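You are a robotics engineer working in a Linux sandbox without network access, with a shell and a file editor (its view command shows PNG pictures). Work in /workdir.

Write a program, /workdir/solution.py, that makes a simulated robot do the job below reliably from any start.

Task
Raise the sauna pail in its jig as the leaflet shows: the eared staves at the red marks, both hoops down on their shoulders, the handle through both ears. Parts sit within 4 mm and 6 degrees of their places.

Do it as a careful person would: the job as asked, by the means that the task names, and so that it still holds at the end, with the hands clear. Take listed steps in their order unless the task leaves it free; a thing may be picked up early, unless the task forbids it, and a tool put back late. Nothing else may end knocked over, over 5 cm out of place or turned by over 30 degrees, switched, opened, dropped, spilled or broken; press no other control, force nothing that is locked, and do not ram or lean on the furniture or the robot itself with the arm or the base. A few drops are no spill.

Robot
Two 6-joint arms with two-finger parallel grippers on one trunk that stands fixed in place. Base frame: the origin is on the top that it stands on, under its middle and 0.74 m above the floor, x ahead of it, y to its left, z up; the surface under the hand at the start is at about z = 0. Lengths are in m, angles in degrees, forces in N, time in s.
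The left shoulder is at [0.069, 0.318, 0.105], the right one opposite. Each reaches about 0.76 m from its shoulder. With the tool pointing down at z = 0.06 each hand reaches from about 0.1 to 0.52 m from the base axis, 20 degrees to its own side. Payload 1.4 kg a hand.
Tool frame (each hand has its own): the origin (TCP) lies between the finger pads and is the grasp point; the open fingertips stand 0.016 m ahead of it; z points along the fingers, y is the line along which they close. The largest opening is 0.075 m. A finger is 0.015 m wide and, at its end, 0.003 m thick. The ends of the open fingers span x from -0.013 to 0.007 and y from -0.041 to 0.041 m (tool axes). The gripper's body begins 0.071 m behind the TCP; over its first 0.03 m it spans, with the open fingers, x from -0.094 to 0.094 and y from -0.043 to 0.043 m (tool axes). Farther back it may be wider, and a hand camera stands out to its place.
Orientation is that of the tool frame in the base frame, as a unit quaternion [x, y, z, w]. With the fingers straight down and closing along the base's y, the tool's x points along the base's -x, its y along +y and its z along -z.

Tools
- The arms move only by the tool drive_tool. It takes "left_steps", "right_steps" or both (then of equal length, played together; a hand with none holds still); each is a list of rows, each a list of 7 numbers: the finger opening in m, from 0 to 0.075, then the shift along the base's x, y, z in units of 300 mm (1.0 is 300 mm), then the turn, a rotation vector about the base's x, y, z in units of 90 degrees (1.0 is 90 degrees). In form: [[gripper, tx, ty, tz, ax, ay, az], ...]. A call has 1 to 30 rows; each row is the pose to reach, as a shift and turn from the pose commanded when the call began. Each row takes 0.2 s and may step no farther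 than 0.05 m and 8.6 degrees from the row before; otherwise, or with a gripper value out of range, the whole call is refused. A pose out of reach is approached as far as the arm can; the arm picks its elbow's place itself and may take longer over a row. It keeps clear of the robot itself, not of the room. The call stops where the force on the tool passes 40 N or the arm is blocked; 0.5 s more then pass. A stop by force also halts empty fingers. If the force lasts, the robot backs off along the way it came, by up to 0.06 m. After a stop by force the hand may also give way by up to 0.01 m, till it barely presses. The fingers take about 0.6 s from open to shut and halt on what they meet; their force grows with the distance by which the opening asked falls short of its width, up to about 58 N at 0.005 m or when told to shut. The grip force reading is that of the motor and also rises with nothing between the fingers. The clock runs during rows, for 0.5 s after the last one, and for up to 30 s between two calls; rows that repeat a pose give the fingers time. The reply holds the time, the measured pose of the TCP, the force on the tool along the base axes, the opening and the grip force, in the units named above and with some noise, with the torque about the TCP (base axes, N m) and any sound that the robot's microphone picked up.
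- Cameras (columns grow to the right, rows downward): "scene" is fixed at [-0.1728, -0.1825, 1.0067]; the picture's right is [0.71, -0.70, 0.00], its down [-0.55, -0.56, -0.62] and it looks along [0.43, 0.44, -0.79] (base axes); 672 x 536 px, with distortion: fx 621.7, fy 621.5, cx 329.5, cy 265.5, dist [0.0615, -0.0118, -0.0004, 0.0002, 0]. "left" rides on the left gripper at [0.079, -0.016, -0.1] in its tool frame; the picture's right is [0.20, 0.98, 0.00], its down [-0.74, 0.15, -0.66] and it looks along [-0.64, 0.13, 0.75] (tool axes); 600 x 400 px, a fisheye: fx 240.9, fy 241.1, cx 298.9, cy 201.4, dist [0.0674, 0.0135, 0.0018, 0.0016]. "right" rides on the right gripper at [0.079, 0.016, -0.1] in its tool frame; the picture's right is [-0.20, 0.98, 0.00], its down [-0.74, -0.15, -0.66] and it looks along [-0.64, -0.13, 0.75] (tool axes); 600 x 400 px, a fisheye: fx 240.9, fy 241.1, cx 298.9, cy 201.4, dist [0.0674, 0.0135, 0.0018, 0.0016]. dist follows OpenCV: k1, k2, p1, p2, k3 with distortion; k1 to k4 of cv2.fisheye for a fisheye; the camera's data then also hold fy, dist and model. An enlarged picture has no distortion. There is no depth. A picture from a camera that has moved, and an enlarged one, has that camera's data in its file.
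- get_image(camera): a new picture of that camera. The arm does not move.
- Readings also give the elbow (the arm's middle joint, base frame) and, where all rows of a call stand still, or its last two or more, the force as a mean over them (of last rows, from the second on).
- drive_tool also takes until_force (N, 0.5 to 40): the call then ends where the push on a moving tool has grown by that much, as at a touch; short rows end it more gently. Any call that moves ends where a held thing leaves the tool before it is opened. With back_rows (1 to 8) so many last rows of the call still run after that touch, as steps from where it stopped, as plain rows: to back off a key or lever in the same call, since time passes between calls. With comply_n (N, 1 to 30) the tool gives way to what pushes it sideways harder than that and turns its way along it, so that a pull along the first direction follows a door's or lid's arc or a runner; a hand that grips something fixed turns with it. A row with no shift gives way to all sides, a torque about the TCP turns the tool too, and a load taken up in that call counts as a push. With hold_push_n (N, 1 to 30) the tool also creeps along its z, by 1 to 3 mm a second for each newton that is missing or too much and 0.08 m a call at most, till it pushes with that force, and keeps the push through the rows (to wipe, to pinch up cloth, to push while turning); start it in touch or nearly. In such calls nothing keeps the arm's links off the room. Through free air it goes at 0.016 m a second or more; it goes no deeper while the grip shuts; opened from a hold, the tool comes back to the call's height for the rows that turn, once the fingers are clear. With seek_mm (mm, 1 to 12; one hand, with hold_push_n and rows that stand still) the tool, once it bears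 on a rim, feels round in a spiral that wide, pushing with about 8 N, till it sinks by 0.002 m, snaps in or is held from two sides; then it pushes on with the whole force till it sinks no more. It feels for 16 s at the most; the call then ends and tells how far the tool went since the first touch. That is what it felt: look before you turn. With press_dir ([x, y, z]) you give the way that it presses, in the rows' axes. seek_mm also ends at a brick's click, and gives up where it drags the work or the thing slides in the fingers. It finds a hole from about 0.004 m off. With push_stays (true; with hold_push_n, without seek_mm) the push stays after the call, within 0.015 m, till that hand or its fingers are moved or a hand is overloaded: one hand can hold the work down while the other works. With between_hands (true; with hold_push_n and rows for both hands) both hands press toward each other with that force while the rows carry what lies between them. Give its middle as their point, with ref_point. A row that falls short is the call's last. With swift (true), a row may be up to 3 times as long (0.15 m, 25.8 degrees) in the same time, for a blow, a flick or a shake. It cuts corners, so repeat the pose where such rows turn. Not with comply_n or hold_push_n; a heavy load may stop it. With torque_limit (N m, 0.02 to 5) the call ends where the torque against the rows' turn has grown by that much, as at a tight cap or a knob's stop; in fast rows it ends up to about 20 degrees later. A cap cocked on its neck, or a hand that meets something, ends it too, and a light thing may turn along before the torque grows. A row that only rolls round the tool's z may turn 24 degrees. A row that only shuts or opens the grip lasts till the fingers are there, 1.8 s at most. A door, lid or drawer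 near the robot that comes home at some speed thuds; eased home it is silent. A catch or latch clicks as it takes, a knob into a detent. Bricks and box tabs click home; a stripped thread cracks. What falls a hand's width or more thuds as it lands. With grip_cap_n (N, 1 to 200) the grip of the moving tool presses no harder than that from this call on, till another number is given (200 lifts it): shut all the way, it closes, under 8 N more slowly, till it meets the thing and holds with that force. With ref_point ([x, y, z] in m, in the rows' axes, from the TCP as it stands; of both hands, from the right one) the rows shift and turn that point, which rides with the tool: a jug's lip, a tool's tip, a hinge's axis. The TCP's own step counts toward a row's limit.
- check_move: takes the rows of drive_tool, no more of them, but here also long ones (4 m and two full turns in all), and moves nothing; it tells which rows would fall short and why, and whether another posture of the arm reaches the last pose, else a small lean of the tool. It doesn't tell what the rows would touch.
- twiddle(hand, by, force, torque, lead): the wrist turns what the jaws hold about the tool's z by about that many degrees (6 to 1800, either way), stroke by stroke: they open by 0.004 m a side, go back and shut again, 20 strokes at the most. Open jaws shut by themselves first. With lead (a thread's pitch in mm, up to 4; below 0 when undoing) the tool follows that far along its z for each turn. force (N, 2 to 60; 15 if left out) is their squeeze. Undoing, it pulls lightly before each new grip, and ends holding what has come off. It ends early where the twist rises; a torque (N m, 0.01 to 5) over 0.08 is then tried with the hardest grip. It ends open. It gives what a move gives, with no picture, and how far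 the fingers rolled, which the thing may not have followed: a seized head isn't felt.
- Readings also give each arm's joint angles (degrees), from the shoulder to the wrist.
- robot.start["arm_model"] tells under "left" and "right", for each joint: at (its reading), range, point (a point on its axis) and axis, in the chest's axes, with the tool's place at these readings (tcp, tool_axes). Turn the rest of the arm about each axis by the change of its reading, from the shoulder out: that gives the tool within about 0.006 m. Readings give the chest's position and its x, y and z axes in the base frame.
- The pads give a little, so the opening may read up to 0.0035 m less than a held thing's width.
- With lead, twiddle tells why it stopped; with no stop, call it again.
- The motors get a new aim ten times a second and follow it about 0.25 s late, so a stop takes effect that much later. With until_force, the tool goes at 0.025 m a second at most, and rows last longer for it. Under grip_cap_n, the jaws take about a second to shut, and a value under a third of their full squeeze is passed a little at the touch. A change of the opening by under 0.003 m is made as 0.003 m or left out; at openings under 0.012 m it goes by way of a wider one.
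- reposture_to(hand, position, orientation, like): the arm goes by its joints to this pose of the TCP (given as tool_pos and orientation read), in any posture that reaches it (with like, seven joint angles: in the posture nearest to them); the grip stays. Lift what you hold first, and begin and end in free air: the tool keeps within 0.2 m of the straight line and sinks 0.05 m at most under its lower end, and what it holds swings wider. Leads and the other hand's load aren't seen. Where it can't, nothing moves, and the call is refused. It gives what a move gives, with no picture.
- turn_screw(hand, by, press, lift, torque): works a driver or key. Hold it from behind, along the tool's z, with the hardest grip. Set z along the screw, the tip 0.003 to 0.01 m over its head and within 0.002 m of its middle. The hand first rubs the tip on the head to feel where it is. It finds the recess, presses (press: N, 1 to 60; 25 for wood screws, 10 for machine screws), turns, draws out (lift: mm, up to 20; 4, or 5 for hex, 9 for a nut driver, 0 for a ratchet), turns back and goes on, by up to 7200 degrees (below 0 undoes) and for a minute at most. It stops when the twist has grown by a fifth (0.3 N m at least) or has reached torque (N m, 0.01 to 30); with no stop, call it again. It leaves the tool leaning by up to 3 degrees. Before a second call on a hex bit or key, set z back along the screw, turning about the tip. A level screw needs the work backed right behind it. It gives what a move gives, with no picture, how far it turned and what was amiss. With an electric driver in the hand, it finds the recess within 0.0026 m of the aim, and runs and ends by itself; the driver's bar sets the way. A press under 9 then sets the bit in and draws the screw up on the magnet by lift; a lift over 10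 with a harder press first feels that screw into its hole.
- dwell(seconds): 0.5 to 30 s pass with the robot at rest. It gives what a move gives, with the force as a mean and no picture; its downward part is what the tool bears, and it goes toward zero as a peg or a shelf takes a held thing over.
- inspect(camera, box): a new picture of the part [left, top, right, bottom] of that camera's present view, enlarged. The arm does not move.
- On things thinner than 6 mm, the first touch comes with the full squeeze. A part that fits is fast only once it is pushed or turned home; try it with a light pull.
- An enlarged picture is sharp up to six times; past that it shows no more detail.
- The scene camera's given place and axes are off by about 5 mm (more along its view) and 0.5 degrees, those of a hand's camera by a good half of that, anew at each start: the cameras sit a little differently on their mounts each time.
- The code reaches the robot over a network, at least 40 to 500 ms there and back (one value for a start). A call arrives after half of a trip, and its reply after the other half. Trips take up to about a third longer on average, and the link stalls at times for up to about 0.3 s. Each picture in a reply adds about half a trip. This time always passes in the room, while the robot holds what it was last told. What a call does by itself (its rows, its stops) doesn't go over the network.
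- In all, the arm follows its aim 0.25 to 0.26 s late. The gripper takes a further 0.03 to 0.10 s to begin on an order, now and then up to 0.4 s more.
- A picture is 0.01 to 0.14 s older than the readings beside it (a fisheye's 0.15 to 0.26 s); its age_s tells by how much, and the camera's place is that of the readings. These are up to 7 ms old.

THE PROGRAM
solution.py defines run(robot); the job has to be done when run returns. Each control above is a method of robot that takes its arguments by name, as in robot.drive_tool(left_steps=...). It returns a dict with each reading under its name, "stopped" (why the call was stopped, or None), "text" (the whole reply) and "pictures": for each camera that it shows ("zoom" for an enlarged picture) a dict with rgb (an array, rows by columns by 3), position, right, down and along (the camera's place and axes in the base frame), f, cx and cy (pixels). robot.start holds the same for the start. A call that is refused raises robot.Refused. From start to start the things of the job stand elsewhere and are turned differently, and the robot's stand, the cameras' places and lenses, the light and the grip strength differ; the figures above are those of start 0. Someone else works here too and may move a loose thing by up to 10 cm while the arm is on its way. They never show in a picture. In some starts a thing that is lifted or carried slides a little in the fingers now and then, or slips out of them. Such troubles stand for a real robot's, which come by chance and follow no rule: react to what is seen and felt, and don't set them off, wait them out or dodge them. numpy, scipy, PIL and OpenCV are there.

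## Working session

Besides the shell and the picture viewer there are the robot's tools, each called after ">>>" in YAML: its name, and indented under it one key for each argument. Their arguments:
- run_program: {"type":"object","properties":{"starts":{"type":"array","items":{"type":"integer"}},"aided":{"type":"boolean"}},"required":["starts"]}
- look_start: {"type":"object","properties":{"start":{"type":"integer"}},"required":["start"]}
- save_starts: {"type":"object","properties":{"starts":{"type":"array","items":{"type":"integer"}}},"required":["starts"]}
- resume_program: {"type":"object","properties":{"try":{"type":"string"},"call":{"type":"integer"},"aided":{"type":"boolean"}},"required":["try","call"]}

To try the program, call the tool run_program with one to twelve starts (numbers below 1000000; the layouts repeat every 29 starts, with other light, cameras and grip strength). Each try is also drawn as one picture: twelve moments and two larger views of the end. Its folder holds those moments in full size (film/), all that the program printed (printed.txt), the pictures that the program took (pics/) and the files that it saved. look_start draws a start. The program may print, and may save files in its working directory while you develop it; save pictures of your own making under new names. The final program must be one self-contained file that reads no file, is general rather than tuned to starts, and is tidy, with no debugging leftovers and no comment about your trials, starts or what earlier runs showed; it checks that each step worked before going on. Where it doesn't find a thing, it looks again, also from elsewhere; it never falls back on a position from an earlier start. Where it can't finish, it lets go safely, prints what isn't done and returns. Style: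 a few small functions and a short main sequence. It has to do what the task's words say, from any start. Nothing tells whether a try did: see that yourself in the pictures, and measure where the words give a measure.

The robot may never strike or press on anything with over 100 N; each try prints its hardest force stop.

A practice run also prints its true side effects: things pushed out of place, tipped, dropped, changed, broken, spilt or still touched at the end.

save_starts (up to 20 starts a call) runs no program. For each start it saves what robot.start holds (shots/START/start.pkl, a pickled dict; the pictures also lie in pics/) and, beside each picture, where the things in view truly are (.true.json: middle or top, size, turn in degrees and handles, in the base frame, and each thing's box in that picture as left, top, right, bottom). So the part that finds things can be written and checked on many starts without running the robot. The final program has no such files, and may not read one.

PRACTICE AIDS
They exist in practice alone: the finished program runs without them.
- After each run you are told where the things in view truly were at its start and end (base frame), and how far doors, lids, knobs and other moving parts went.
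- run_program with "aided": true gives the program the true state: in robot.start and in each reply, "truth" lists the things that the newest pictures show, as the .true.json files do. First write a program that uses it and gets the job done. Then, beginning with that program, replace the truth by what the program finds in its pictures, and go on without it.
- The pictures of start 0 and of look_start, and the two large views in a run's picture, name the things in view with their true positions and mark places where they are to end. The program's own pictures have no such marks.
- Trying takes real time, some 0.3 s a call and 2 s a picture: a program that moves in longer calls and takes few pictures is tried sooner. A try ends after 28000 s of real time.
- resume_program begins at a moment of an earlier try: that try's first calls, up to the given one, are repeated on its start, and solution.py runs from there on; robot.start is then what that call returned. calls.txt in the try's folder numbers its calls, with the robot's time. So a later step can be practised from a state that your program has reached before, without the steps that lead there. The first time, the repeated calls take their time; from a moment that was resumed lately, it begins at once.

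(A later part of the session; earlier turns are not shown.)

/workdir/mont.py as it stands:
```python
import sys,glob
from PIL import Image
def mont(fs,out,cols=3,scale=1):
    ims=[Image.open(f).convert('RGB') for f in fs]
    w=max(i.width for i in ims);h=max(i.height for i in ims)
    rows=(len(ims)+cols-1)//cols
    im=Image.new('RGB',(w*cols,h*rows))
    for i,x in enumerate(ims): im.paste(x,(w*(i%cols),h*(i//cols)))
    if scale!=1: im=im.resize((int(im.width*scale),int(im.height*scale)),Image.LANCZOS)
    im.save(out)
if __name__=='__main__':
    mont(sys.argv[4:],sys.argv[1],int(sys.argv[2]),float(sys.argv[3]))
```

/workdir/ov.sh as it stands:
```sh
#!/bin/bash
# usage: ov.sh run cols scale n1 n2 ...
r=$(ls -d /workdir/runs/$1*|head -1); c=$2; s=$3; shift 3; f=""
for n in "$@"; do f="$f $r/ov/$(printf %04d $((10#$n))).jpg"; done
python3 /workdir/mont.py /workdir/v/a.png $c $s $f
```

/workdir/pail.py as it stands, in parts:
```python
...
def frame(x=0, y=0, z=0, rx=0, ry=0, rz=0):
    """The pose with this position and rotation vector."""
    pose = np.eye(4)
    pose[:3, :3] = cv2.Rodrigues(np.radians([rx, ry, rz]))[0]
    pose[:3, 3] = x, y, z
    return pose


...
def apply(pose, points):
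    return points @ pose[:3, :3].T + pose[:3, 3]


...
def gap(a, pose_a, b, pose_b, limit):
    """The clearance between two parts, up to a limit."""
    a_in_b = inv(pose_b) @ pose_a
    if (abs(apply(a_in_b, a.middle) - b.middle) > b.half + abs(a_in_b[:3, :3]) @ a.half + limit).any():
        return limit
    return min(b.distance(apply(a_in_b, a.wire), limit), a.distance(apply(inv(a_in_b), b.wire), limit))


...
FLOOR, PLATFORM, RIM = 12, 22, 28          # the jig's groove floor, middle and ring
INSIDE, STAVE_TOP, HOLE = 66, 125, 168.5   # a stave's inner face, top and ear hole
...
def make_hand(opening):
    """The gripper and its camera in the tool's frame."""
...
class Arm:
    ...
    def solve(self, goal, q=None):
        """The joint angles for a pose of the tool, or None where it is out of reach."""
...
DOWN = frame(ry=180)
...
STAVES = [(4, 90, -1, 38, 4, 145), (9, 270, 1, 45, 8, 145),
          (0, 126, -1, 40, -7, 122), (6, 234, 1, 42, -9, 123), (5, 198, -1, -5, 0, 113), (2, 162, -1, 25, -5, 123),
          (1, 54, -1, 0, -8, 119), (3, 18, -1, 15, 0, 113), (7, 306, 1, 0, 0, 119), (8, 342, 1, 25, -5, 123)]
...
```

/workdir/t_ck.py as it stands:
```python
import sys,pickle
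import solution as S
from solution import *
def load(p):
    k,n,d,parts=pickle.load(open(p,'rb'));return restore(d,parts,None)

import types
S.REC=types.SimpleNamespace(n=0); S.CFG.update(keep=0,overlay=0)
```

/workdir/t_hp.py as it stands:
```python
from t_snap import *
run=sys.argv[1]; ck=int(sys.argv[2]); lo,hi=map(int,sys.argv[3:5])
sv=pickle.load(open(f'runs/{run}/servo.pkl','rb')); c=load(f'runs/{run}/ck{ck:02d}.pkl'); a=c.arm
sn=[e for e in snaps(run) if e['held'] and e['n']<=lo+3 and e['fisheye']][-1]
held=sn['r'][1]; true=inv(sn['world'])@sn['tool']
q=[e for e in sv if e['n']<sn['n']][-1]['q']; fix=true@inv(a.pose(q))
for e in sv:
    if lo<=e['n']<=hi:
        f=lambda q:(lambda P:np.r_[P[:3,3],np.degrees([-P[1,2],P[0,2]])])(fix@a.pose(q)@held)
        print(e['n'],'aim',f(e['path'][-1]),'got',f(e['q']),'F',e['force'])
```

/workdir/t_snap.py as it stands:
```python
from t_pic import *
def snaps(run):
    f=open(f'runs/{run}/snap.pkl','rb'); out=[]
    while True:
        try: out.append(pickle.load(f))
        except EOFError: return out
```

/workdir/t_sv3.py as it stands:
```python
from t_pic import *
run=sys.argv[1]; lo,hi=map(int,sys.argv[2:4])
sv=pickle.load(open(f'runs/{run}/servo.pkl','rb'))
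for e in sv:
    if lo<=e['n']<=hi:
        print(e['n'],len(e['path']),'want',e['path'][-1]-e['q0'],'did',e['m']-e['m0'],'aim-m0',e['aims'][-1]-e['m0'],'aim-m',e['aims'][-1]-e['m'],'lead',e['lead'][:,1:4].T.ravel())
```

```bash
cd /workdir && python3 t_sv3.py 035_start38 484 492 | cut -c1-230; echo; awk '/^== 13/,/^== 14/' runs/035_start51/log.txt | cut -c1-150 | head -40; python3 t_sv3.py 035_start51 404 437 | cut -c1-230;
```

```text
484 34 want [52.03 36.36  4.75  1.07 46.94 45.7 ] did [51.5  36.43  4.4   1.58 46.5  45.41] aim-m0 [52.03 36.95  5.22  1.68 47.55 46.2 ] aim-m [0.53 0.53 0.82 0.11 1.06 0.79] lead [-1.06  0.61 -1.04  0.47 -2.52  0.66]
486 1 want [ 0.65 -0.43  0.7  -0.43  0.71  0.39] did [ 0.51 -0.42  0.43 -2.06  0.6   0.69] aim-m0 [ 0.9  -1.52  1.34 -3.    1.44  1.04] aim-m [ 0.39 -1.1   0.91 -0.94  0.84  0.35] lead [-1.06  0.58 -1.04  0.64 -2.52  0.41]
487 5 want [ 0.19  2.18  3.93 -4.35  0.11 -0.25] did [ 0.74  1.2   3.18 -4.42  1.08  0.  ] aim-m0 [ 0.51  2.79  4.71 -6.57  0.67 -0.42] aim-m [-0.23  1.59  1.52 -2.15 -0.41 -0.42] lead [-1.09  0.58 -1.04  0.78 -2.27  0.41]
488 1 want [-0.55  0.92  0.83  0.   -0.99 -0.39] did [-0.33  0.12 -0.07  0.11  0.01 -0.  ] aim-m0 [-1.33  1.72  1.86 -0.86 -2.04 -0.64] aim-m [-1.01  1.6   1.93 -0.98 -2.04 -0.64] lead [-1.09  0.83 -1.04  1.03 -2.23  0.41]
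489 1 want [-0.52  0.85  0.84  0.   -0.99 -0.35] did [-0.08  0.02 -0.02 -0.03 -0.11 -0.3 ] aim-m0 [-1.25  1.91  2.12 -0.9  -2.29 -0.79] aim-m [-1.17  1.89  2.14 -0.87 -2.17 -0.49] lead [-1.09  1.08 -1.04  1.28 -2.23  0.41]
490 1 want [-0.42  0.83  0.88  0.   -0.91  0.  ] did [ 0.01  0.01  0.01 -0.   -0.01 -0.  ] aim-m0 [-1.37  2.13  2.28 -0.89 -2.4   0.07] aim-m [-1.38  2.12  2.28 -0.89 -2.39  0.07] lead [-1.09  1.33 -1.04  1.4  -2.23  0.41]
491 1 want [-0.42  0.82  0.88  0.   -0.9   0.  ] did [-0.21 -0.   -0.04 -0.03 -0.29 -0.19] aim-m0 [-1.48  2.37  2.28 -0.89 -2.51  0.07] aim-m [-1.27  2.38  2.31 -0.86 -2.22  0.26] lead [-1.09  1.58 -1.04  1.4  -2.23  0.41]
492 1 want [-0.09 -0.28 -0.59  0.88 -0.16  0.08] did [-0.7 -0.5 -1.2  1.5 -0.8  0.1] aim-m0 [-1.14 -1.42 -1.63  1.32 -1.69  0.68] aim-m [-0.43 -0.93 -0.44 -0.18 -0.89  0.58] lead [-1.09  1.83 -1.04  1.4  -2.23  0.41]

== 13 the broad hoop: call 403, 1968s
   route 58 rows 1.3s
   [407] jig 0.74 n170 [ 0.02 -0.09  0.59 -0.01 -0.19  0.05]
   [407] broad hoop 0.71 n343 [32.08 10.12  1.31 -0.3  -0.64  0.  ]
   settle 1.20 in 4
   [414] jig 0.67 n128 [-0.03  0.02 -0.16 -0.01  0.07 -0.  ]
   [414] broad hoop 0.94 n324 [18.45  7.44  0.54  0.33  0.4   0.  ]
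   near False [ -4.86 -18.34   5.76  -0.24  -0.19   0.25] 6 6
   TROUBLE at call 414: the fingers are not round the broad hoop
   TROUBLE at call 420: the way is blocked
   route 7 rows 0.0s
   [424] broad hoop 0.86 n313 [-0.36 -0.65  0.01 -0.05 -0.03  0.  ]
   settle 1.03 in 4
   [431] broad hoop 0.92 n321 [ 0.62 -0.15  0.25  0.03 -0.16  0.  ]
   near True [ 0.99 -1.1  -0.08  0.45 -0.02 -0.25] 6 6
   width 1.6
   [435] broad hoop 0.93 n317 [ 0.2  -1.87  0.43 -0.19  0.03 -0.78]
   [435] broad hoop 0.92 n317 [-0.95 -1.78  1.43  0.47  0.02  0.03]
   [435] broad hoop 0.92 n317 [-4.64 -1.83 -3.29  0.49  0.02  0.04]
   [435] broad hoop 0.92 n317 [-8.32 -1.87 -8.01  0.51  0.02  0.06]
   route 62 rows 1.2s
   !! 437 stopped in row 30 (left hand): the held thing left the tool; the commanded pose is now the measured one []
   TROUBLE at call 437: the arm was stopped: stopped in row 30 (left hand): the held thing left the tool; the commanded pose is now the measured one
   route 45 rows 0.1s
   [441] jig 1.00 n109 [-0.28 -0.41 -0.07 -0.07  0.06 -0.09]
   [442] jig 0.67 n826 [ 0.   -0.   -0.95  0.01  0.01 -0.01]
   [442] broad hoop 0.39 n213 [-5.81 -7.08 -0.38 -0.07 -0.04 -0.  ]
   [442] broad hoop 0.33 n357 [ 0.77  4.84  0.09 -0.06 -0.05  0.  ]
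   [442] broad hoop 0.35 n201 [-12.55   9.15   0.1    0.    -0.01   0.  ]
   [442] broad hoop 0.80 n378 [-2.71  0.89  0.01  1.35  0.55 -0.  ]
   [442] broad hoop 0.36 n310 [ 2.85 -3.38  0.12 -1.57  4.44  0.  ]
   route 56 rows 1.9s
   [446] jig 0.94 n107 [-1.04  0.07 -0.19 -0.03  0.02 -0.04]
   [446] broad hoop 0.87 n303 [-0.97  2.44  2.42  0.64 -0.1  -0.  ]
   settle 1.05 in 1
   [450] jig 0.89 n126 [ 0.25 -0.16 -0.09 -0.03 -0.04 -0.02]
   [450] broad hoop 0.91 n317 [ 0.1   0.02  0.02  0.07 -0.05  0.  ]
   near True [ 0.82 -0.95  0.73  0.22  0.13 -0.04] 6 6
   width 2.2
   [452] jig 0.84 n126 [-0.3  -0.02 -0.28 -0.02  0.1   0.03]
406 58 want [ -81.06   37.67  -28.01  -20.05  -57.13 -130.63] did [ -81.46   37.37  -27.19  -20.13  -57.07 -130.51] aim-m0 [ -81.63   38.92  -28.86  -20.71  -57.88 -131.06] aim-m [-0.17  1.55 -1.68 -0.57 -0.81 -0.55] lead [-1.    
408 6 want [ -2.37   7.88 -14.59   7.18  -0.82  -3.18] did [ -2.16   8.02 -14.76   7.09  -0.52  -2.98] aim-m0 [ -2.63   9.35 -15.69   7.79  -1.53  -3.67] aim-m [-0.47  1.33 -0.93  0.7  -1.01 -0.69] lead [-1.    0.78 -1.1   0.56 -0
409 5 want [-0.26 -0.03  5.66 -5.37 -0.31 -0.25] did [-0.25  0.43  5.09 -4.73 -0.18 -0.61] aim-m0 [-0.63  1.36  6.22 -6.04 -1.17 -0.84] aim-m [-0.38  0.93  1.13 -1.3  -0.99 -0.23] lead [-1.    0.71 -1.02  0.56 -0.62  0.66]
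410 1 want [ 0.    0.   -0.32  0.   -0.12  0.26] did [ 0.13  0.01 -0.68 -0.08 -0.21  0.3 ] aim-m0 [ 0.05 -0.29 -1.33 -0.06 -1.05  0.84] aim-m [-0.08 -0.3  -0.66  0.02 -0.84  0.53] lead [-1.    0.48 -1.02  0.81 -0.87  0.66]
411 1 want [0.   0.   0.31 0.16 0.09 0.  ] did [-0.05 -0.04  1.07  0.39  0.18  0.1 ] aim-m0 [-0.08 -0.29  1.12  0.87  1.08 -0.  ] aim-m [-0.03 -0.25  0.05  0.47  0.9  -0.1 ] lead [-1.    0.48 -0.84  0.81 -0.87  0.66]
412 1 want [ 0.   -0.36  0.   -0.78  0.    0.  ] did [ 0.04 -0.1  -0.05 -0.71  0.03 -0.1 ] aim-m0 [-0.03 -2.1  -0.14 -1.7  -0.03 -0.  ] aim-m [-0.07 -2.01 -0.09 -1.   -0.07  0.1 ] lead [-1.    0.48 -0.84  0.56 -0.87  0.59]
413 1 want [ 0.    0.   -0.49  0.29  0.    0.  ] did [ 0.   -0.12 -0.04 -0.23 -0.    0.09] aim-m0 [-0.07 -0.34 -1.33  0.93 -0.05  0.03] aim-m [-0.07 -0.22 -1.29  1.16 -0.05 -0.06] lead [-1.15  0.48 -0.84  0.56 -0.96  0.59]
415 1 want [ 0.03 -0.09 -0.68  0.71  0.03  0.05] did [ 0.26 -0.07 -0.82  0.82  0.17  0.11] aim-m0 [ 0.39 -1.93 -1.75  1.6   0.91  0.56] aim-m [ 0.14 -1.86 -0.93  0.78  0.74  0.45] lead [-1.15  0.48 -1.07  0.56 -0.96  0.84]
416 1 want [-0.01 -0.1  -0.57  0.72 -0.07 -0.01] did [-0.25 -0.05 -0.99  1.08 -0.08 -0.01] aim-m0 [-0.45 -1.95 -1.57  1.5  -1.09 -0.21] aim-m [-0.2  -1.9  -0.58  0.42 -1.02 -0.21] lead [-1.16  0.48 -1.    0.56 -0.96  0.84]
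417 1 want [ 0.02 -0.11 -0.32  0.37  0.    0.04] did [ 0.19 -0.26  0.    0.04 -0.    0.11] aim-m0 [ 0.31 -1.98 -1.11  0.98 -0.06  0.52] aim-m [ 0.12 -1.72 -1.11  0.94 -0.05  0.41] lead [-1.19  0.48 -0.79  0.56 -0.96  0.66]
418 1 want [ 0.06  0.11 -1.09  1.08  0.03 -0.02] did [ 0.04  0.14 -0.83  0.74 -0.01 -0.21] aim-m0 [ 0.28  1.34 -2.04  1.86  0.86 -0.4 ] aim-m [ 0.24  1.2  -1.21  1.12  0.87 -0.19] lead [-1.11  0.48 -0.95  0.56 -0.96  0.82]
419 1 want [ 0.09 -0.02 -1.06  1.11  0.07  0.16] did [ 0.07 -0.08 -2.34  1.95  0.11  0.11] aim-m0 [ 0.3  -1.3  -2.14  2.05  0.92  0.68] aim-m [ 0.23 -1.22  0.21  0.1   0.81  0.57] lead [-1.11  0.48 -1.08  0.56 -0.96  0.99]
420 1 want [ 0.07  0.04  0.45 -0.06  0.03  0.14] did [-0.05  0.09  1.68 -1.32 -0.02  0.2 ] aim-m0 [ 0.28  1.25  1.01 -1.07  0.82  0.66] aim-m [ 0.34  1.17 -0.67  0.25  0.84  0.46] lead [-1.11  0.48 -0.83  0.56 -0.96  0.74]
423 7 want [ -2.68  -6.2    9.36 -10.07   4.2   13.29] did [ -3.03  -6.51   9.47 -10.28   4.19  13.1 ] aim-m0 [ -3.22  -8.     9.67 -10.72   5.01  13.77] aim-m [-0.19 -1.49  0.2  -0.45  0.82  0.67] lead [-1.11  0.46 -0.83  0.31 -0
425 1 want [0.26 0.22 0.04 0.04 0.02 0.28] did [ 0.41  0.14  0.75  0.08 -0.01  0.2 ] aim-m0 [0.81 1.42 0.3  0.83 0.56 0.85] aim-m [ 0.4   1.28 -0.46  0.75  0.57  0.65] lead [-0.96  0.46 -0.83  0.26 -0.6   0.74]
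426 4 want [ 0.1   0.77  3.84 -5.2   0.    0.02] did [-0.04  0.98  2.37 -4.02  0.01 -0.11] aim-m0 [ 0.32  1.99  3.85 -5.78 -0.09  0.15] aim-m [ 0.37  1.01  1.48 -1.75 -0.11  0.26] lead [-0.96  0.52 -0.83  0.01 -0.6   0.74]
427 1 want [ 0.    0.    1.16 -0.9  -0.28  0.  ] did [-0.08 -0.06  0.42 -0.49 -0.3   0.  ] aim-m0 [-0.08 -0.3   1.42 -1.7  -1.31  0.09] aim-m [ 0.   -0.23  0.99 -1.2  -1.01  0.08] lead [-0.96  0.43 -0.83  0.26 -0.85  0.74]
428 1 want [ 0.    0.    0.84 -0.5  -0.11  0.  ] did [-0.03 -0.03  0.56 -0.62 -0.09 -0.  ] aim-m0 [ 0.   -0.28  1.35 -1.51 -1.07  0.09] aim-m [ 0.03 -0.25  0.78 -0.89 -0.97  0.09] lead [-0.96  0.43 -0.83  0.51 -1.05  0.74]
429 1 want [0.   0.   0.36 0.   0.   0.  ] did [ 0.03  0.03  0.85 -0.06  0.09  0.01] aim-m0 [ 0.03 -0.28  1.   -0.08 -0.    0.09] aim-m [-0.   -0.31  0.15 -0.02 -0.1   0.08] lead [-0.96  0.43 -0.83  0.64 -1.    0.74]
430 1 want [ 0.    0.   -0.57  0.16 -0.07  0.  ] did [-0.03 -0.01 -0.59  0.52 -0.09  0.  ] aim-m0 [-0.   -0.28 -1.4   0.95 -1.07  0.08] aim-m [ 0.03 -0.27 -0.8   0.43 -0.98  0.08] lead [-0.96  0.43 -0.83  0.4  -1.    0.74]
434 6 want [ 0.08 -0.72 -5.57  6.26  0.03  0.08] did [ 0.3  -0.19 -4.83  5.96  0.3   0.09] aim-m0 [ 0.36 -2.4  -6.39  6.84  0.19  0.42] aim-m [ 0.05 -2.21 -1.56  0.88 -0.11  0.32] lead [-0.96  0.43 -0.82  0.4  -1.    0.61]
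436 2 want [-0.14 -0.08 -1.74  1.04 -0.33 -0.98] did [-0.34 -0.03 -1.18  1.13 -0.09 -1.4 ] aim-m0 [-0.72 -1.89 -2.8   1.76 -1.44 -1.49] aim-m [-0.39 -1.87 -1.62  0.63 -1.35 -0.09] lead [-1.21  0.43 -1.07  0.4  -1.    0.77]
```

```bash
cd /workdir && awk '/^== 13/,/^== 14/' runs/035_start31/log.txt | cut -c1-150 | head -30; awk '/^== 17/,0' runs/035_start31/log.txt | grep -v "eared stave\|route" | cut -c1-150 | head -150
```

```text
== 13 the broad hoop: call 396, 1997s
   route 48 rows 1.5s
   [400] broad hoop 0.88 n283 [ 2.34 -0.4   0.16 -0.16 -0.24  0.  ]
   settle 0.53 in 1
   [404] broad hoop 0.94 n287 [ 0.17 -0.03  0.29  0.02  0.04  0.  ]
   near True [-0.09  0.19  0.3  -0.05  0.12  0.01] 6 6
   width 1.5
   !! 407 stopped in row 6 (left hand): the held thing left the tool; the commanded pose is now the measured one []
   TROUBLE at call 407: the broad hoop slipped out of the fingers
   route 61 rows 1.4s
   [412] jig 1.00 n82 [ 0.02 -0.03  0.29 -0.08 -0.11 -0.04]
   [413] jig 0.91 n835 [ 0.    0.    1.85 -0.   -0.   -0.02]
   [413] broad hoop 0.30 n305 [ 6.39  1.13  0.51  0.33 -0.03 -0.  ]
   [413] broad hoop 0.34 n328 [9.82 1.08 0.41 0.1  0.02 0.  ]
   [413] broad hoop 0.29 n308 [ -8.7  -14.73  -1.09  -0.04  -0.07  -0.  ]
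   [413] broad hoop 0.51 n366 [ 6.18 -3.11  1.63 -0.61  4.98 -0.  ]
   [413] broad hoop 0.41 n385 [ 0.5   1.59 -1.25  4.98 -0.28 -0.  ]
   [413] broad hoop 0.47 n397 [-9.33  0.29  2.05 -1.86  2.8   0.  ]
   route 51 rows 0.2s
   [416] jig 0.88 n98 [-0.05 -0.16  0.2   0.03 -0.04 -0.03]
   [417] jig 0.91 n948 [-0.    0.    1.87 -0.   -0.   -0.02]
   [417] broad hoop 0.68 n382 [-5.04  1.25 -0.12 -0.03 -0.04 -0.  ]
   [417] broad hoop 0.60 n382 [-3.62  2.02 -0.28 -0.39  0.24 -0.  ]
   [417] broad hoop 0.37 n308 [-1.27  1.46 -0.   -0.05  0.04 -0.  ]
   route 25 rows 0.1s
   [420] jig 0.86 n103 [-0.07  0.07 -0.28 -0.04 -0.02  0.03]
   [420] broad hoop 0.88 n276 [-0.83  1.62  0.33 -0.03  0.02 -0.  ]
   settle 1.03 in 3
   [426] jig 0.70 n102 [-0.07 -0.   -0.23 -0.02  0.02  0.01]
   [426] broad hoop 0.94 n292 [ 0.22 -0.8   0.3  -0.   -0.09  0.  ]
== 17 the handle: call 572, 2696s
   [574] jig 0.91 n742 [-0.1   0.06 -0.26 -0.    0.11  0.06]
   [578] handle 0.65 n109 [-0.45  1.27 -0.26  0.08 -0.    0.17]
   settle 0.78 in 1
   [582] handle 0.84 n115 [0.77 3.99 1.76 0.34 0.   1.36]
   near True [-3.53 -2.    1.21  0.14 -1.22  0.95] 6 6
   width 12.5
   [586] handle 0.75 n103 [-0.46 -2.74  0.05 -0.04 -0.02  2.47]
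   [586] handle 0.00 n99 [-6.4  -0.99  7.27  0.04  3.93  1.38]
   [586] handle 0.88 n100 [-4.92  1.35 -0.16 -0.29  2.17  1.92]
   [586] handle 0.00 n98 [-6.83 -0.54 -7.92  0.32  1.75 -0.28]
   SLID at call 586 handle [-4.68 -1.59  5.06 -0.29  2.17  1.92]
   [591] jig 0.78 n793 [-6.45 -2.75  4.42 -0.24  1.48  1.3 ]
   [592] jig 0.98 n88 [-0.44  0.09  0.1  -0.01  0.05 -0.02]
   [592] handle 0.92 n105 [-0.19 -0.14  0.   -0.    0.   -1.07]
   [593] handle 0.71 n162 [ 0.05 -0.19 -1.22  0.    0.01  0.1 ]
   [593] handle 0.72 n162 [ 0.05 -0.22 -1.24  0.   -0.    0.11]
   near False [ -4.21 -10.36   0.6   -0.54   0.3    1.87] 1.3 2
   settle 0.22 in 6
   [600] jig 0.97 n129 [-0.48  0.03  0.63 -0.13 -0.16 -0.01]
   [600] handle 0.93 n105 [ 0.99  0.05  0.01 -0.   -0.   -0.2 ]
   [601] handle 0.71 n164 [ 0.02 -0.1   0.9   0.    0.03  0.25]
   [601] handle 0.71 n164 [ 0.02 -0.08  0.91  0.    0.03  0.24]
   near True [ 0.25  0.83  0.04  0.   -0.39 -0.07] 1.3 2
   [647] jig 0.95 n349 [ 0.02 -0.1   0.19 -0.14 -0.03  0.02]
   [647] handle 0.81 n90 [-0.79  0.3   0.   -0.   -0.   -0.44]
   [648] handle 0.63 n146 [ 0.12  0.38 -0.15 -0.   -0.44  0.37]
   [648] handle 0.31 n131 [ 0.11  0.34 -0.51  0.    4.39  0.95]
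   near False [ 0.64 -5.62 -1.77 -0.69  0.1   0.04] 1.3 2
   settle 0.94 in 14
   [663] jig 0.96 n338 [-0.03  0.04 -0.1   0.05  0.08  0.02]
   [663] handle 0.82 n89 [-0.01 -0.42  0.    0.   -0.   -0.3 ]
   [664] handle 0.62 n141 [ 0.18  0.55 -0.5  -0.   -0.27  0.27]
   [664] handle 0.28 n122 [ 0.17  0.44 -0.86 -0.    4.62  0.24]
   near True [ 0.24 -0.2  -1.   -0.37  0.86 -0.28] 1.3 2
   TROUBLE at call 673: the way is blocked
   [721] jig 0.88 n623 [ 0.47  0.42 -0.14  0.07 -0.14 -0.03]
   [725] jig 0.78 n792 [-6.49 -1.83  3.9  -0.2   1.49  1.2 ]
   [726] jig 0.96 n107 [-0.07  0.42  0.48  0.06 -0.12 -0.02]
   [726] handle 0.92 n105 [ 0.29 -0.66  0.    0.   -0.    0.02]
   [727] handle 0.82 n158 [ 0.03 -0.22 -0.03  0.    0.81 -0.09]
   [727] handle 0.80 n158 [ 0.04 -0.21 -0.02  0.    0.82 -0.09]
   near False [ -1.41 -10.11   2.2    0.76   0.02  -0.02] 1.3 2
   settle 0.57 in 6
   [734] jig 0.98 n133 [-0.47 -0.34 -0.54 -0.07  0.18 -0.  ]
   [734] handle 0.92 n105 [-0.04  0.13  0.01 -0.   -0.    0.04]
   [735] handle 0.74 n164 [ 0.02 -0.26  0.21  0.   -0.09 -0.18]
   [735] handle 0.74 n164 [ 0.02 -0.25  0.21  0.   -0.09 -0.18]
   near False [-0.85  0.3  -1.53 -0.15  0.27  0.17] 1.3 2
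   settle 0.47 in 1
   [737] jig 0.96 n130 [ 0.11  0.23  0.08  0.03 -0.01  0.06]
   [737] handle 0.94 n105 [-0.22  0.37  0.01 -0.   -0.    0.13]
   [738] handle 0.78 n164 [ 0.01 -0.17 -0.31  0.   -0.02 -0.07]
   [738] handle 0.77 n164 [ 0.01 -0.19 -0.32  0.   -0.02 -0.06]
   near True [ 0.25 -0.41  0.7  -0.05 -0.14  0.05] 1.3 2
   [785] jig 0.94 n378 [ 0.15 -0.17  0.07 -0.05 -0.   -0.04]
   [785] handle 0.79 n94 [ 0.3   0.17  0.01 -0.   -0.   -0.14]
   [786] handle 0.65 n144 [-0.08 -0.14 -0.63  0.   -0.57  0.21]
   [786] handle 0.64 n144 [-0.09 -0.21 -0.66  0.   -0.58  0.23]
   near False [ 1.11 -4.05 -1.33 -0.76  0.1  -0.06] 1.3 2
   settle 0.58 in 2
   [789] jig 0.96 n382 [ 0.04  0.25  0.19  0.06 -0.03  0.11]
   [789] handle 0.84 n93 [ 0.57  0.02  0.01 -0.   -0.   -0.14]
   [790] handle 0.68 n134 [-0.19 -0.46 -0.4   0.   -0.09  0.08]
   [790] handle 0.68 n134 [-0.18 -0.46 -0.4   0.   -0.09  0.08]
   near True [-0.91  0.47  0.02 -0.13  0.55 -0.08] 1.3 2
   settle 0.72 in 0
== 18 its centring: call 802, 3770s
   [804] jig 0.97 n630 [-0.47  0.01  0.8   0.08 -0.34 -0.12]
   [804] handle 0.75 n101 [ 0.41  2.45 -0.52 -0.12 -0.   -0.19]
   [804] handle 0.78 n103 [ 0.41 -0.31 -0.58 -0.15 -0.   -0.28]
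   [804] handle 0.81 n103 [ 0.33 -3.19 -0.57 -0.17 -0.   -0.33]
   [804] handle 0.42 n99 [-0.19  2.08 -0.31  0.09 -0.    0.01]
   [804] handle 0.48 n101 [-0.23  0.16 -0.34 -0.01 -0.   -0.01]
   [807] jig 0.92 n395 [ 0.09  0.38 -0.55  0.25  0.22 -0.02]
   settle 1.15 in 0
   TROUBLE at call 812: the way is blocked
   [815] jig 0.97 n639 [-0.22 -0.18  0.37 -0.07 -0.22 -0.05]
   [815] handle 0.55 n102 [ 0.43 -2.08 -0.26 -0.28 -0.   -0.16]
   [815] handle 0.58 n111 [-0.2   0.73 -0.01 -0.19 -0.    0.2 ]
   [815] handle 0.75 n110 [-0.46  4.64  0.07 -0.17 -0.    0.42]
   [815] handle 0.77 n109 [-0.39  1.89  0.08 -0.22 -0.    0.34]
   [815] handle 0.83 n107 [ 0.2   0.16 -0.36 -0.36 -0.   -0.01]
   [818] jig 0.90 n396 [ 0.2   0.28 -0.62  0.17  0.2   0.02]
   settle 0.86 in 1
   settle 0.40 in 1
   settle 0.74 in 3
   [827] jig 0.90 n376 [-0.15 -0.31 -0.28 -0.03  0.11 -0.08]
   settle 0.86 in 1
   [831] jig 0.91 n383 [ 0.18  0.19 -0.06  0.08 -0.01  0.1 ]
   settle 0.89 in 4
   [838] jig 0.91 n380 [ 0.21  0.13 -0.01  0.05 -0.05  0.06]
   settle 2.06 in 14
   settle 0.71 in 0
   settle 0.79 in 2
   [861] jig 0.96 n635 [-0.37 -0.14  0.5  -0.06 -0.33 -0.07]
   [861] handle 0.67 n104 [-0.68  4.2   0.62 -0.19 -0.    0.68]
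   [861] handle 0.66 n102 [-0.21  1.9   0.58 -0.33 -0.    0.53]
   [861] handle 0.66 n101 [ 0.05 -0.56  0.48 -0.43 -0.    0.36]
   [861] handle 0.73 n101 [ 0.11 -3.25  0.41 -0.47 -0.    0.24]
   [861] handle 0.80 n101 [ 0.71 -5.16  0.24 -0.67 -0.   -0.04]
   [865] jig 0.84 n268 [ 0.32 -1.05 -0.56 -0.29  0.43 -0.17]
   settle 0.34 in 1
   settle 0.28 in 1
   settle 0.49 in 1
   [872] jig 0.97 n272 [ 0.14 -0.23 -0.36 -0.18  0.04 -0.02]
   settle 0.33 in 1
   [876] jig 0.98 n255 [ 0.22  0.04  0.   -0.01 -0.04 -0.02]
   settle 0.70 in 2
   [881] jig 0.97 n261 [-0.22  0.34 -0.16  0.    0.07  0.12]
   settle 0.83 in 4
   settle 0.28 in 3
   settle 0.54 in 1
   [897] jig 0.97 n631 [-0.63 -0.05  0.7   0.07 -0.31 -0.  ]
   [897] handle 0.71 n107 [-0.98  4.78 -0.28  0.1   0.    0.37]
   [897] handle 0.72 n107 [-0.87  2.1  -0.32  0.04 -0.    0.26]
   [897] handle 0.69 n107 [-0.82 -0.6  -0.41  0.    0.    0.15]
   [897] handle 0.70 n103 [-0.34 -2.71 -0.59 -0.14 -0.   -0.1 ]
   [897] handle 0.72 n103 [-0.37 -5.54 -0.58 -0.17 -0.   -0.16]
   [900] jig 0.93 n391 [-0.21  0.3  -0.68  0.07  0.26  0.  ]
   settle 1.48 in 1
   settle 0.58 in 1
   settle 0.61 in 1
   [907] jig 0.92 n384 [-0.1   0.18 -0.23  0.09  0.1  -0.03]
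   settle 0.45 in 0
   [910] jig 0.93 n381 [-0.    0.04 -0.03 -0.01  0.    0.02]
   settle 0.49 in 1
   [914] jig 0.91 n384 [-0.03 -0.03  0.    0.01  0.01 -0.06]
   settle 0.86 in 3
   settle 0.11 in 2
   settle 0.57 in 1
   [927] jig 0.97 n652 [-0.42  0.    0.56  0.   -0.3  -0.02]
   [927] handle 0.68 n101 [-1.3   3.94 -0.46  0.26 -0.    0.34]
   [927] handle 0.70 n101 [-1.28  1.13 -0.44  0.21 -0.    0.27]
   [927] handle 0.73 n102 [-0.84 -1.08 -0.58  0.05 -0.    0.05]
   [927] handle 0.72 n102 [-0.83 -3.88 -0.6   0.02 -0.   -0.03]
   [927] handle 0.77 n99 [-0.18 -5.6  -0.96 -0.14  0.   -0.4 ]
== end: call 927, 4208s cpu 190 0:0 1:1 2:16 3:47 4:89 5:122 6:154 7:186 8:217 9:251 10:283 11:314 12:363 13:396 14:499 15:501 16:570 17:572 18:802
```

```bash
cd /workdir && cat > t_hg.py <<'E'
from t_pic import *
c=load('runs/035_start32/ck13.pkl'); a=c.arm
for s,pl in zip([c.staves[p[0]] for p in STAVES],STAVES): s.pose=frame(rz=pl[1])@frame(INSIDE+.2,0,FLOOR)
hand=make_hand(1.6)
for hoop,rel in zip(c.hoops,(95.5,130.5)):
    pinch=frame(hoop.inner + 0.9, 6, hoop.height + 8, rz=-90) @ DOWN @ frame(ry=-38)
    w=apply(pinch,hand.wire); print(hoop.name,'lowest',w[:,2].min(),'depth',hoop.height-w[:,2].min())
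    print(' tip corners',apply(pinch,np.array([(5,0,16),(-8,0,16),(-21,0,1),(5,0,1),(-33,0,-14)],float)))
    for dz in (8,4,0,-4,-8):
        T=frame(z=rel+dz,rz=145)@pinch
        print('  dz',dz,'gap',[round(gap(hand,T,s,s.pose,10),1) for s in c.staves if gap(hand,T,s,s.pose,10)<10], a.solve(T))
E
python3 t_hg.py; ./ov.sh 035_start38 2 0.7 485 500 508 512
```

```text
broad hoop lowest 14.31352056566416 depth 7.6864794343358405
 tip corners [[ 79.8    0.09  14.31]
 [ 79.8  -10.15  22.32]
 [ 79.8  -11.16  42.14]
 [ 79.8    9.32  26.13]
 [ 79.8  -11.39  61.35]]
  dz 8 gap [np.float64(-0.1), np.float64(-0.8)] [-14.49 -38.67 132.41  56.21 114.31  35.27]
  dz 4 gap [np.float64(-0.4), np.float64(-1.5)] [-14.49 -38.85 133.39  55.4  114.31  35.27]
  dz 0 gap [np.float64(-1.3), np.float64(-2.2)] [-14.49 -39.01 134.36  54.59 114.31  35.27]
  dz -4 gap [np.float64(-2.0), np.float64(-2.9), np.float64(9.7)] [-14.49 -39.16 135.33  53.77 114.31  35.27]
  dz -8 gap [np.float64(-2.7), np.float64(-4.1), np.float64(7.0)] [-14.5  -39.29 136.29  52.95 114.3   35.27]
narrow hoop lowest 6.3135205656641595 depth 7.6864794343358405
 tip corners [[ 76.65   0.09   6.31]
 [ 76.65 -10.15  14.32]
 [ 76.65 -11.16  34.14]
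 [ 76.65   9.32  18.13]
 [ 76.65 -11.39  53.35]]
  dz 8 gap [np.float64(7.2), np.float64(5.6)] [-13.52 -36.64 125.37  61.58 114.8   36.19]
  dz 4 gap [np.float64(3.8), np.float64(3.0)] [-13.52 -36.88 126.39  60.8  114.8   36.19]
  dz 0 gap [np.float64(1.0), np.float64(0.4)] [-13.52 -37.11 127.41  60.02 114.8   36.19]
  dz -4 gap [np.float64(-0.3), np.float64(-1.1)] [-13.52 -37.34 128.42  59.23 114.8   36.19]
  dz -8 gap [np.float64(-1.6), np.float64(-1.5)] [-13.52 -37.55 129.43  58.43 114.8   36.19]
```

View /workdir/v/a.png

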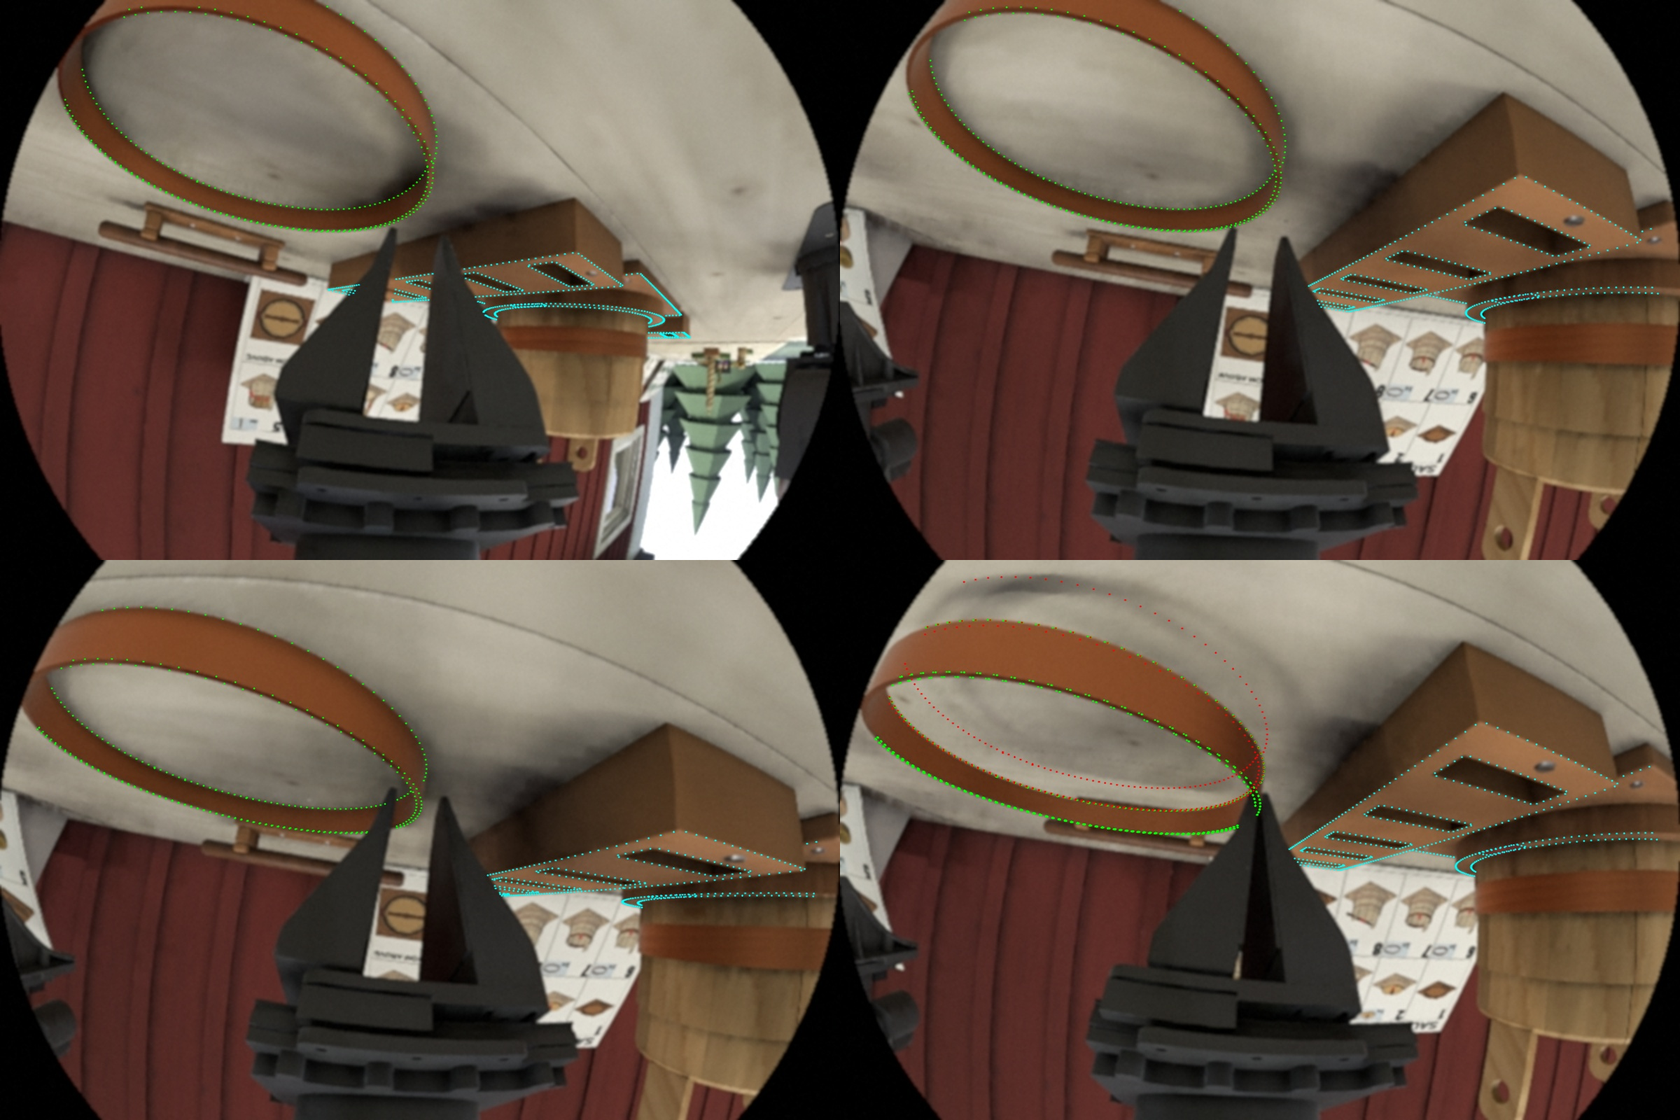

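```bash
cd /workdir && for s in 32 35 40 43; do e=$(grep "^== 14" runs/035_start$s/log.txt | sed 's/.*call //; s/,.*//'); echo start $s broad; python3 t_hp.py 035_start$s 13 $((e-13)) $e | cut -c1-150;  done;  for s in 32 35 40; do e=$(grep "^== 16" runs/035_start$s/log.txt | sed 's/.*call //; s/,.*//'); echo start $s narrow; python3 t_hp.py 035_start$s 15 $((e-9)) $e | cut -c1-150; done
```

```text
start 32 broad
470 aim [-2.12 -1.53 99.86 -0.16 -0.05] got [ -2.01  -1.56 100.63  -0.19  -0.05] F [-0.4  0.7 -0.1]
471 aim [-2.12 -1.43 97.04 -0.14 -0.04] got [-2.62 -0.99 96.51 -0.06  0.21] F [ 0.2 -1.   0.1]
472 aim [-2.12 -1.33 94.22 -0.13 -0.04] got [-2.48 -0.95 94.49 -0.03  0.03] F [ 1.  -1.5 -0.2]
473 aim [-2.12 -1.23 91.4  -0.11 -0.03] got [-2.48 -0.94 90.8  -0.12  0.13] F [ 0.4  1.7 -0.3]
474 aim [-2.12 -1.13 88.58 -0.09 -0.02] got [-2.76 -1.38 88.34 -0.13  0.06] F [0.9 0.3 0.7]
475 aim [-2.12 -1.03 85.76 -0.08 -0.02] got [-1.84 -0.98 86.69 -0.05 -0.22] F [1.1 0.2 0.4]
477 aim [-2.05 -1.42 85.23 -0.18  0.16] got [-1.61 -1.36 85.74 -0.16 -0.02] F [-0.2 -0.1 -1.3]
479 aim [-2.1  -1.36 76.32 -0.21 -0.05] got [-2.29 -0.71 76.67 -0.24  0.12] F [ 1.  -0.9 -1.2]
481 aim [-2.28 -1.04 72.07 -0.14  0.05] got [-2.55 -0.52 71.98  0.    0.11] F [1.  0.3 0.2]
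483 aim [  1.03   0.27 110.37   0.11  -1.03] got [  4.77   1.18 113.     0.06  -1.91] F [ 0.2 -0.1 -0.8]
start 35 broad
452 aim [-1.56 -0.93 99.56  0.   -0.2 ] got [-2.43  0.08 99.21  0.21 -0.  ] F [ 0.2 -0.6 -0.2]
453 aim [-1.56 -0.92 96.73 -0.   -0.19] got [-2.52 -0.13 97.08  0.19  0.04] F [1.1 0.  0.7]
454 aim [-1.56 -0.92 93.9  -0.01 -0.18] got [-1.85 -1.   94.84  0.06 -0.39] F [ 0.7 -1.   0.1]
455 aim [-1.57 -0.92 91.07 -0.01 -0.17] got [-2.21 -1.01 89.95 -0.08  0.06] F [-0.1  0.2 -0.3]
456 aim [-1.57 -0.91 88.24 -0.02 -0.15] got [-1.02 -0.79 87.55 -0.    0.  ] F [1.4 1.  1.5]
457 aim [-1.57 -0.91 85.41 -0.02 -0.14] got [-1.78 -1.06 84.47  0.01  0.02] F [ 1.5 -0.3  0.9]
459 aim [-1.41 -0.48 84.69  0.02 -0.1 ] got [-1.18 -0.2  85.02  0.02 -0.24] F [ 0.8  0.5 -1.4]
461 aim [-1.39  0.6  75.14  0.24  0.42] got [-1.99  0.03 73.9   0.06  0.55] F [ 0.9  1.1 -1.1]
463 aim [-1.2  -0.61 71.55 -0.03  0.14] got [-1.79 -0.27 71.4  -0.15  0.27] F [ 0.9 -0.6  0.7]
465 aim [  0.8    0.64 108.97   0.07  -0.53] got [  4.33   1.33 112.97   0.31  -1.66] F [-1.5  0.4 -2.9]
start 40 broad
455 aim [  0.11   0.19 125.43   0.01  -0.08] got [  0.23  -0.48 124.5   -0.01   0.34] F [ 1.5 -1.2  0. ]
456 aim [  0.11   0.16 122.44   0.    -0.07] got [  0.14   0.28 122.19  -0.     0.09] F [ 1.6 -0.6 -0.2]
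457 aim [  0.14   0.13 119.45  -0.    -0.06] got [  0.34   0.29 118.59  -0.03   0.2 ] F [ 1.  -1.1  0.8]
458 aim [  0.12   0.1  116.46  -0.01  -0.05] got [ -0.22   0.13 116.22  -0.05   0.26] F [ 1.6 -0.6 -1.4]
459 aim [  0.13   0.07 113.47  -0.01  -0.04] got [  0.42   0.66 113.83   0.14  -0.5 ] F [ 0.5 -1.2 -0.7]
460 aim [  0.13   0.04 110.48  -0.02  -0.03] got [  0.03   0.16 109.41   0.01   0.38] F [-0.6 -0.5 -0.6]
461 aim [  0.14   0.   107.49  -0.02  -0.02] got [  0.12  -0.16 107.42  -0.04  -0.1 ] F [0.6 0.1 0.2]
464 aim [ 0.41  0.31 98.31 -0.03 -0.03] got [ 0.71  0.52 98.63  0.   -0.15] F [ 1.3 -0.5 -0.1]
466 aim [ 0.5   0.37 94.3  -0.02 -0.05] got [ 0.34  0.41 94.78 -0.05  0.07] F [1.  0.1 0.7]
468 aim [  3.45   1.25 133.11   0.16  -1.  ] got [  6.39   2.27 137.33   0.42  -2.1 ] F [-0.7  0.4 -1.5]
start 43 broad
542 aim [-0.59 -2.27 93.69  0.79 -0.08] got [ 0.16 -2.83 93.5   0.66  0.12] F [ 1.6 -1.3  0.1]
543 aim [-0.56 -2.35 90.87  0.78 -0.08] got [-0.35 -2.13 91.66  0.76 -0.39] F [ 1.9 -1.6 -0.3]
544 aim [-0.52 -2.43 88.05  0.77 -0.09] got [-0.18 -2.52 87.74  0.7   0.08] F [-0.9 -0.3  0.1]
545 aim [-0.48 -2.51 85.23  0.76 -0.09] got [-0.99 -2.63 83.59  0.86  0.06] F [ 1.2 -0.1 -0.6]
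547 aim [-0.43 -2.31 84.77  0.85 -0.3 ] got [-1.04 -0.93 83.97  1.15 -0.  ] F [ 0.6  0.1 -2.1]
548 aim [-0.45 -2.32 84.79  0.84 -0.3 ] got [-0.66 -1.28 84.62  1.06 -0.19] F [ 0.  -0.4 -1.4]
549 aim [-0.43 -2.31 84.68  0.85 -0.25] got [-0.35 -2.87 84.71  0.73 -0.28] F [-0.4  0.4 -1.7]
551 aim [-0.61 -1.9  76.12  0.83 -0.06] got [ 1.13 -1.76 79.47  0.92 -0.77] F [ 0.8 -0.3  1.4]
553 aim [-0.24 -2.34 72.2   0.81 -0.12] got [ 1.95 -1.53 75.97  0.91 -0.73] F [-1.3  1.1  1.5]
555 aim [  3.99  -0.78 112.4    1.08  -1.21] got [  8.71   0.56 118.51   1.51  -2.82] F [-0.2 -0.5 -2.9]
start 32 narrow
542 aim [ -1.93  -1.38 128.75   0.01  -0.02] got [ -2.09  -3.06 128.65  -0.1   -0.03] F [-0.9  0.3  0.1]
544 aim [ -2.09  -1.18 128.85   0.05  -0.05] got [ -2.61  -0.6  128.44   0.01   0.05] F [ 0.7 -0.9 -0.8]
545 aim [ -2.07  -1.17 128.71  -0.04  -0.04] got [ -2.01  -1.63 128.74  -0.13  -0.05] F [-0.2 -0.9 -0.7]
547 aim [ -1.96  -1.03 120.05   0.04  -0.04] got [ -1.53  -1.2  120.1   -0.04   0.05] F [1.7 0.9 1.1]
549 aim [ -1.9   -1.25 115.78  -0.01  -0.02] got [ -2.38  -1.6  115.86  -0.07  -0.  ] F [0.9 0.9 0.9]
551 aim [ -0.22  -1.43 152.48  -0.09  -0.6 ] got [  0.82  -1.06 154.26  -0.05  -1.01] F [-0.1  0.4 -1.6]
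start 35 narrow
544 aim [ -1.8   -1.34 128.64  -0.11  -0.1 ] got [ -1.2   -1.34 129.04  -0.11  -0.23] F [-1.4 -0.4 -0.1]
545 aim [ -1.78  -1.05 128.77   0.01  -0.05] got [ -2.15  -0.36 128.52   0.06   0.02] F [ 0.   0.1 -1.1]
546 aim [ -1.85  -1.09 128.61  -0.14  -0.06] got [ -1.61  -1.82 128.87  -0.3   -0.14] F [-0.1  0.  -0.9]
547 aim [ -1.77  -1.07 128.85  -0.12  -0.1 ] got [ -1.74  -1.28 128.83  -0.15  -0.08] F [ 0.5 -0.2 -1.2]
549 aim [ -1.82  -1.06 119.53  -0.02  -0.03] got [ -1.98  -1.01 119.52   0.18   0.17] F [1.2 1.2 1.4]
551 aim [ -1.73  -1.16 115.25  -0.07   0.03] got [ -1.72  -0.73 115.21  -0.01   0.22] F [ 0.8 -1.   1.1]
553 aim [ -0.94  -0.25 150.89   0.13  -0.  ] got [  0.97   0.4  153.37   0.24  -0.63] F [-1.3  0.6 -2.1]
start 40 narrow
529 aim [ -1.14   0.03 131.51   0.18  -0.28] got [ -0.72   0.03 132.36   0.14  -0.41] F [1.1 0.3 0.3]
530 aim [ -1.26  -0.78 128.67   0.12  -0.19] got [ -0.74  -0.07 128.89   0.17  -0.27] F [1.  0.7 1.6]
532 aim [ -1.3   -0.93 128.5    0.14  -0.12] got [ -0.96  -0.37 128.57   0.12  -0.24] F [-0.6  1.1 -0.4]
534 aim [ -1.25  -1.11 119.39   0.09  -0.14] got [ -1.33  -1.9  119.46   0.11  -0.08] F [0.5 0.5 0.7]
536 aim [ -1.04  -0.97 115.45   0.08  -0.2 ] got [ -1.25  -0.67 115.72   0.13  -0.22] F [ 0.5 -1.   0. ]
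538 aim [  0.04  -0.46 151.52   0.18  -0.49] got [  3.05   0.29 152.97   0.27  -1.04] F [-0.7  1.8 -2.1]
```

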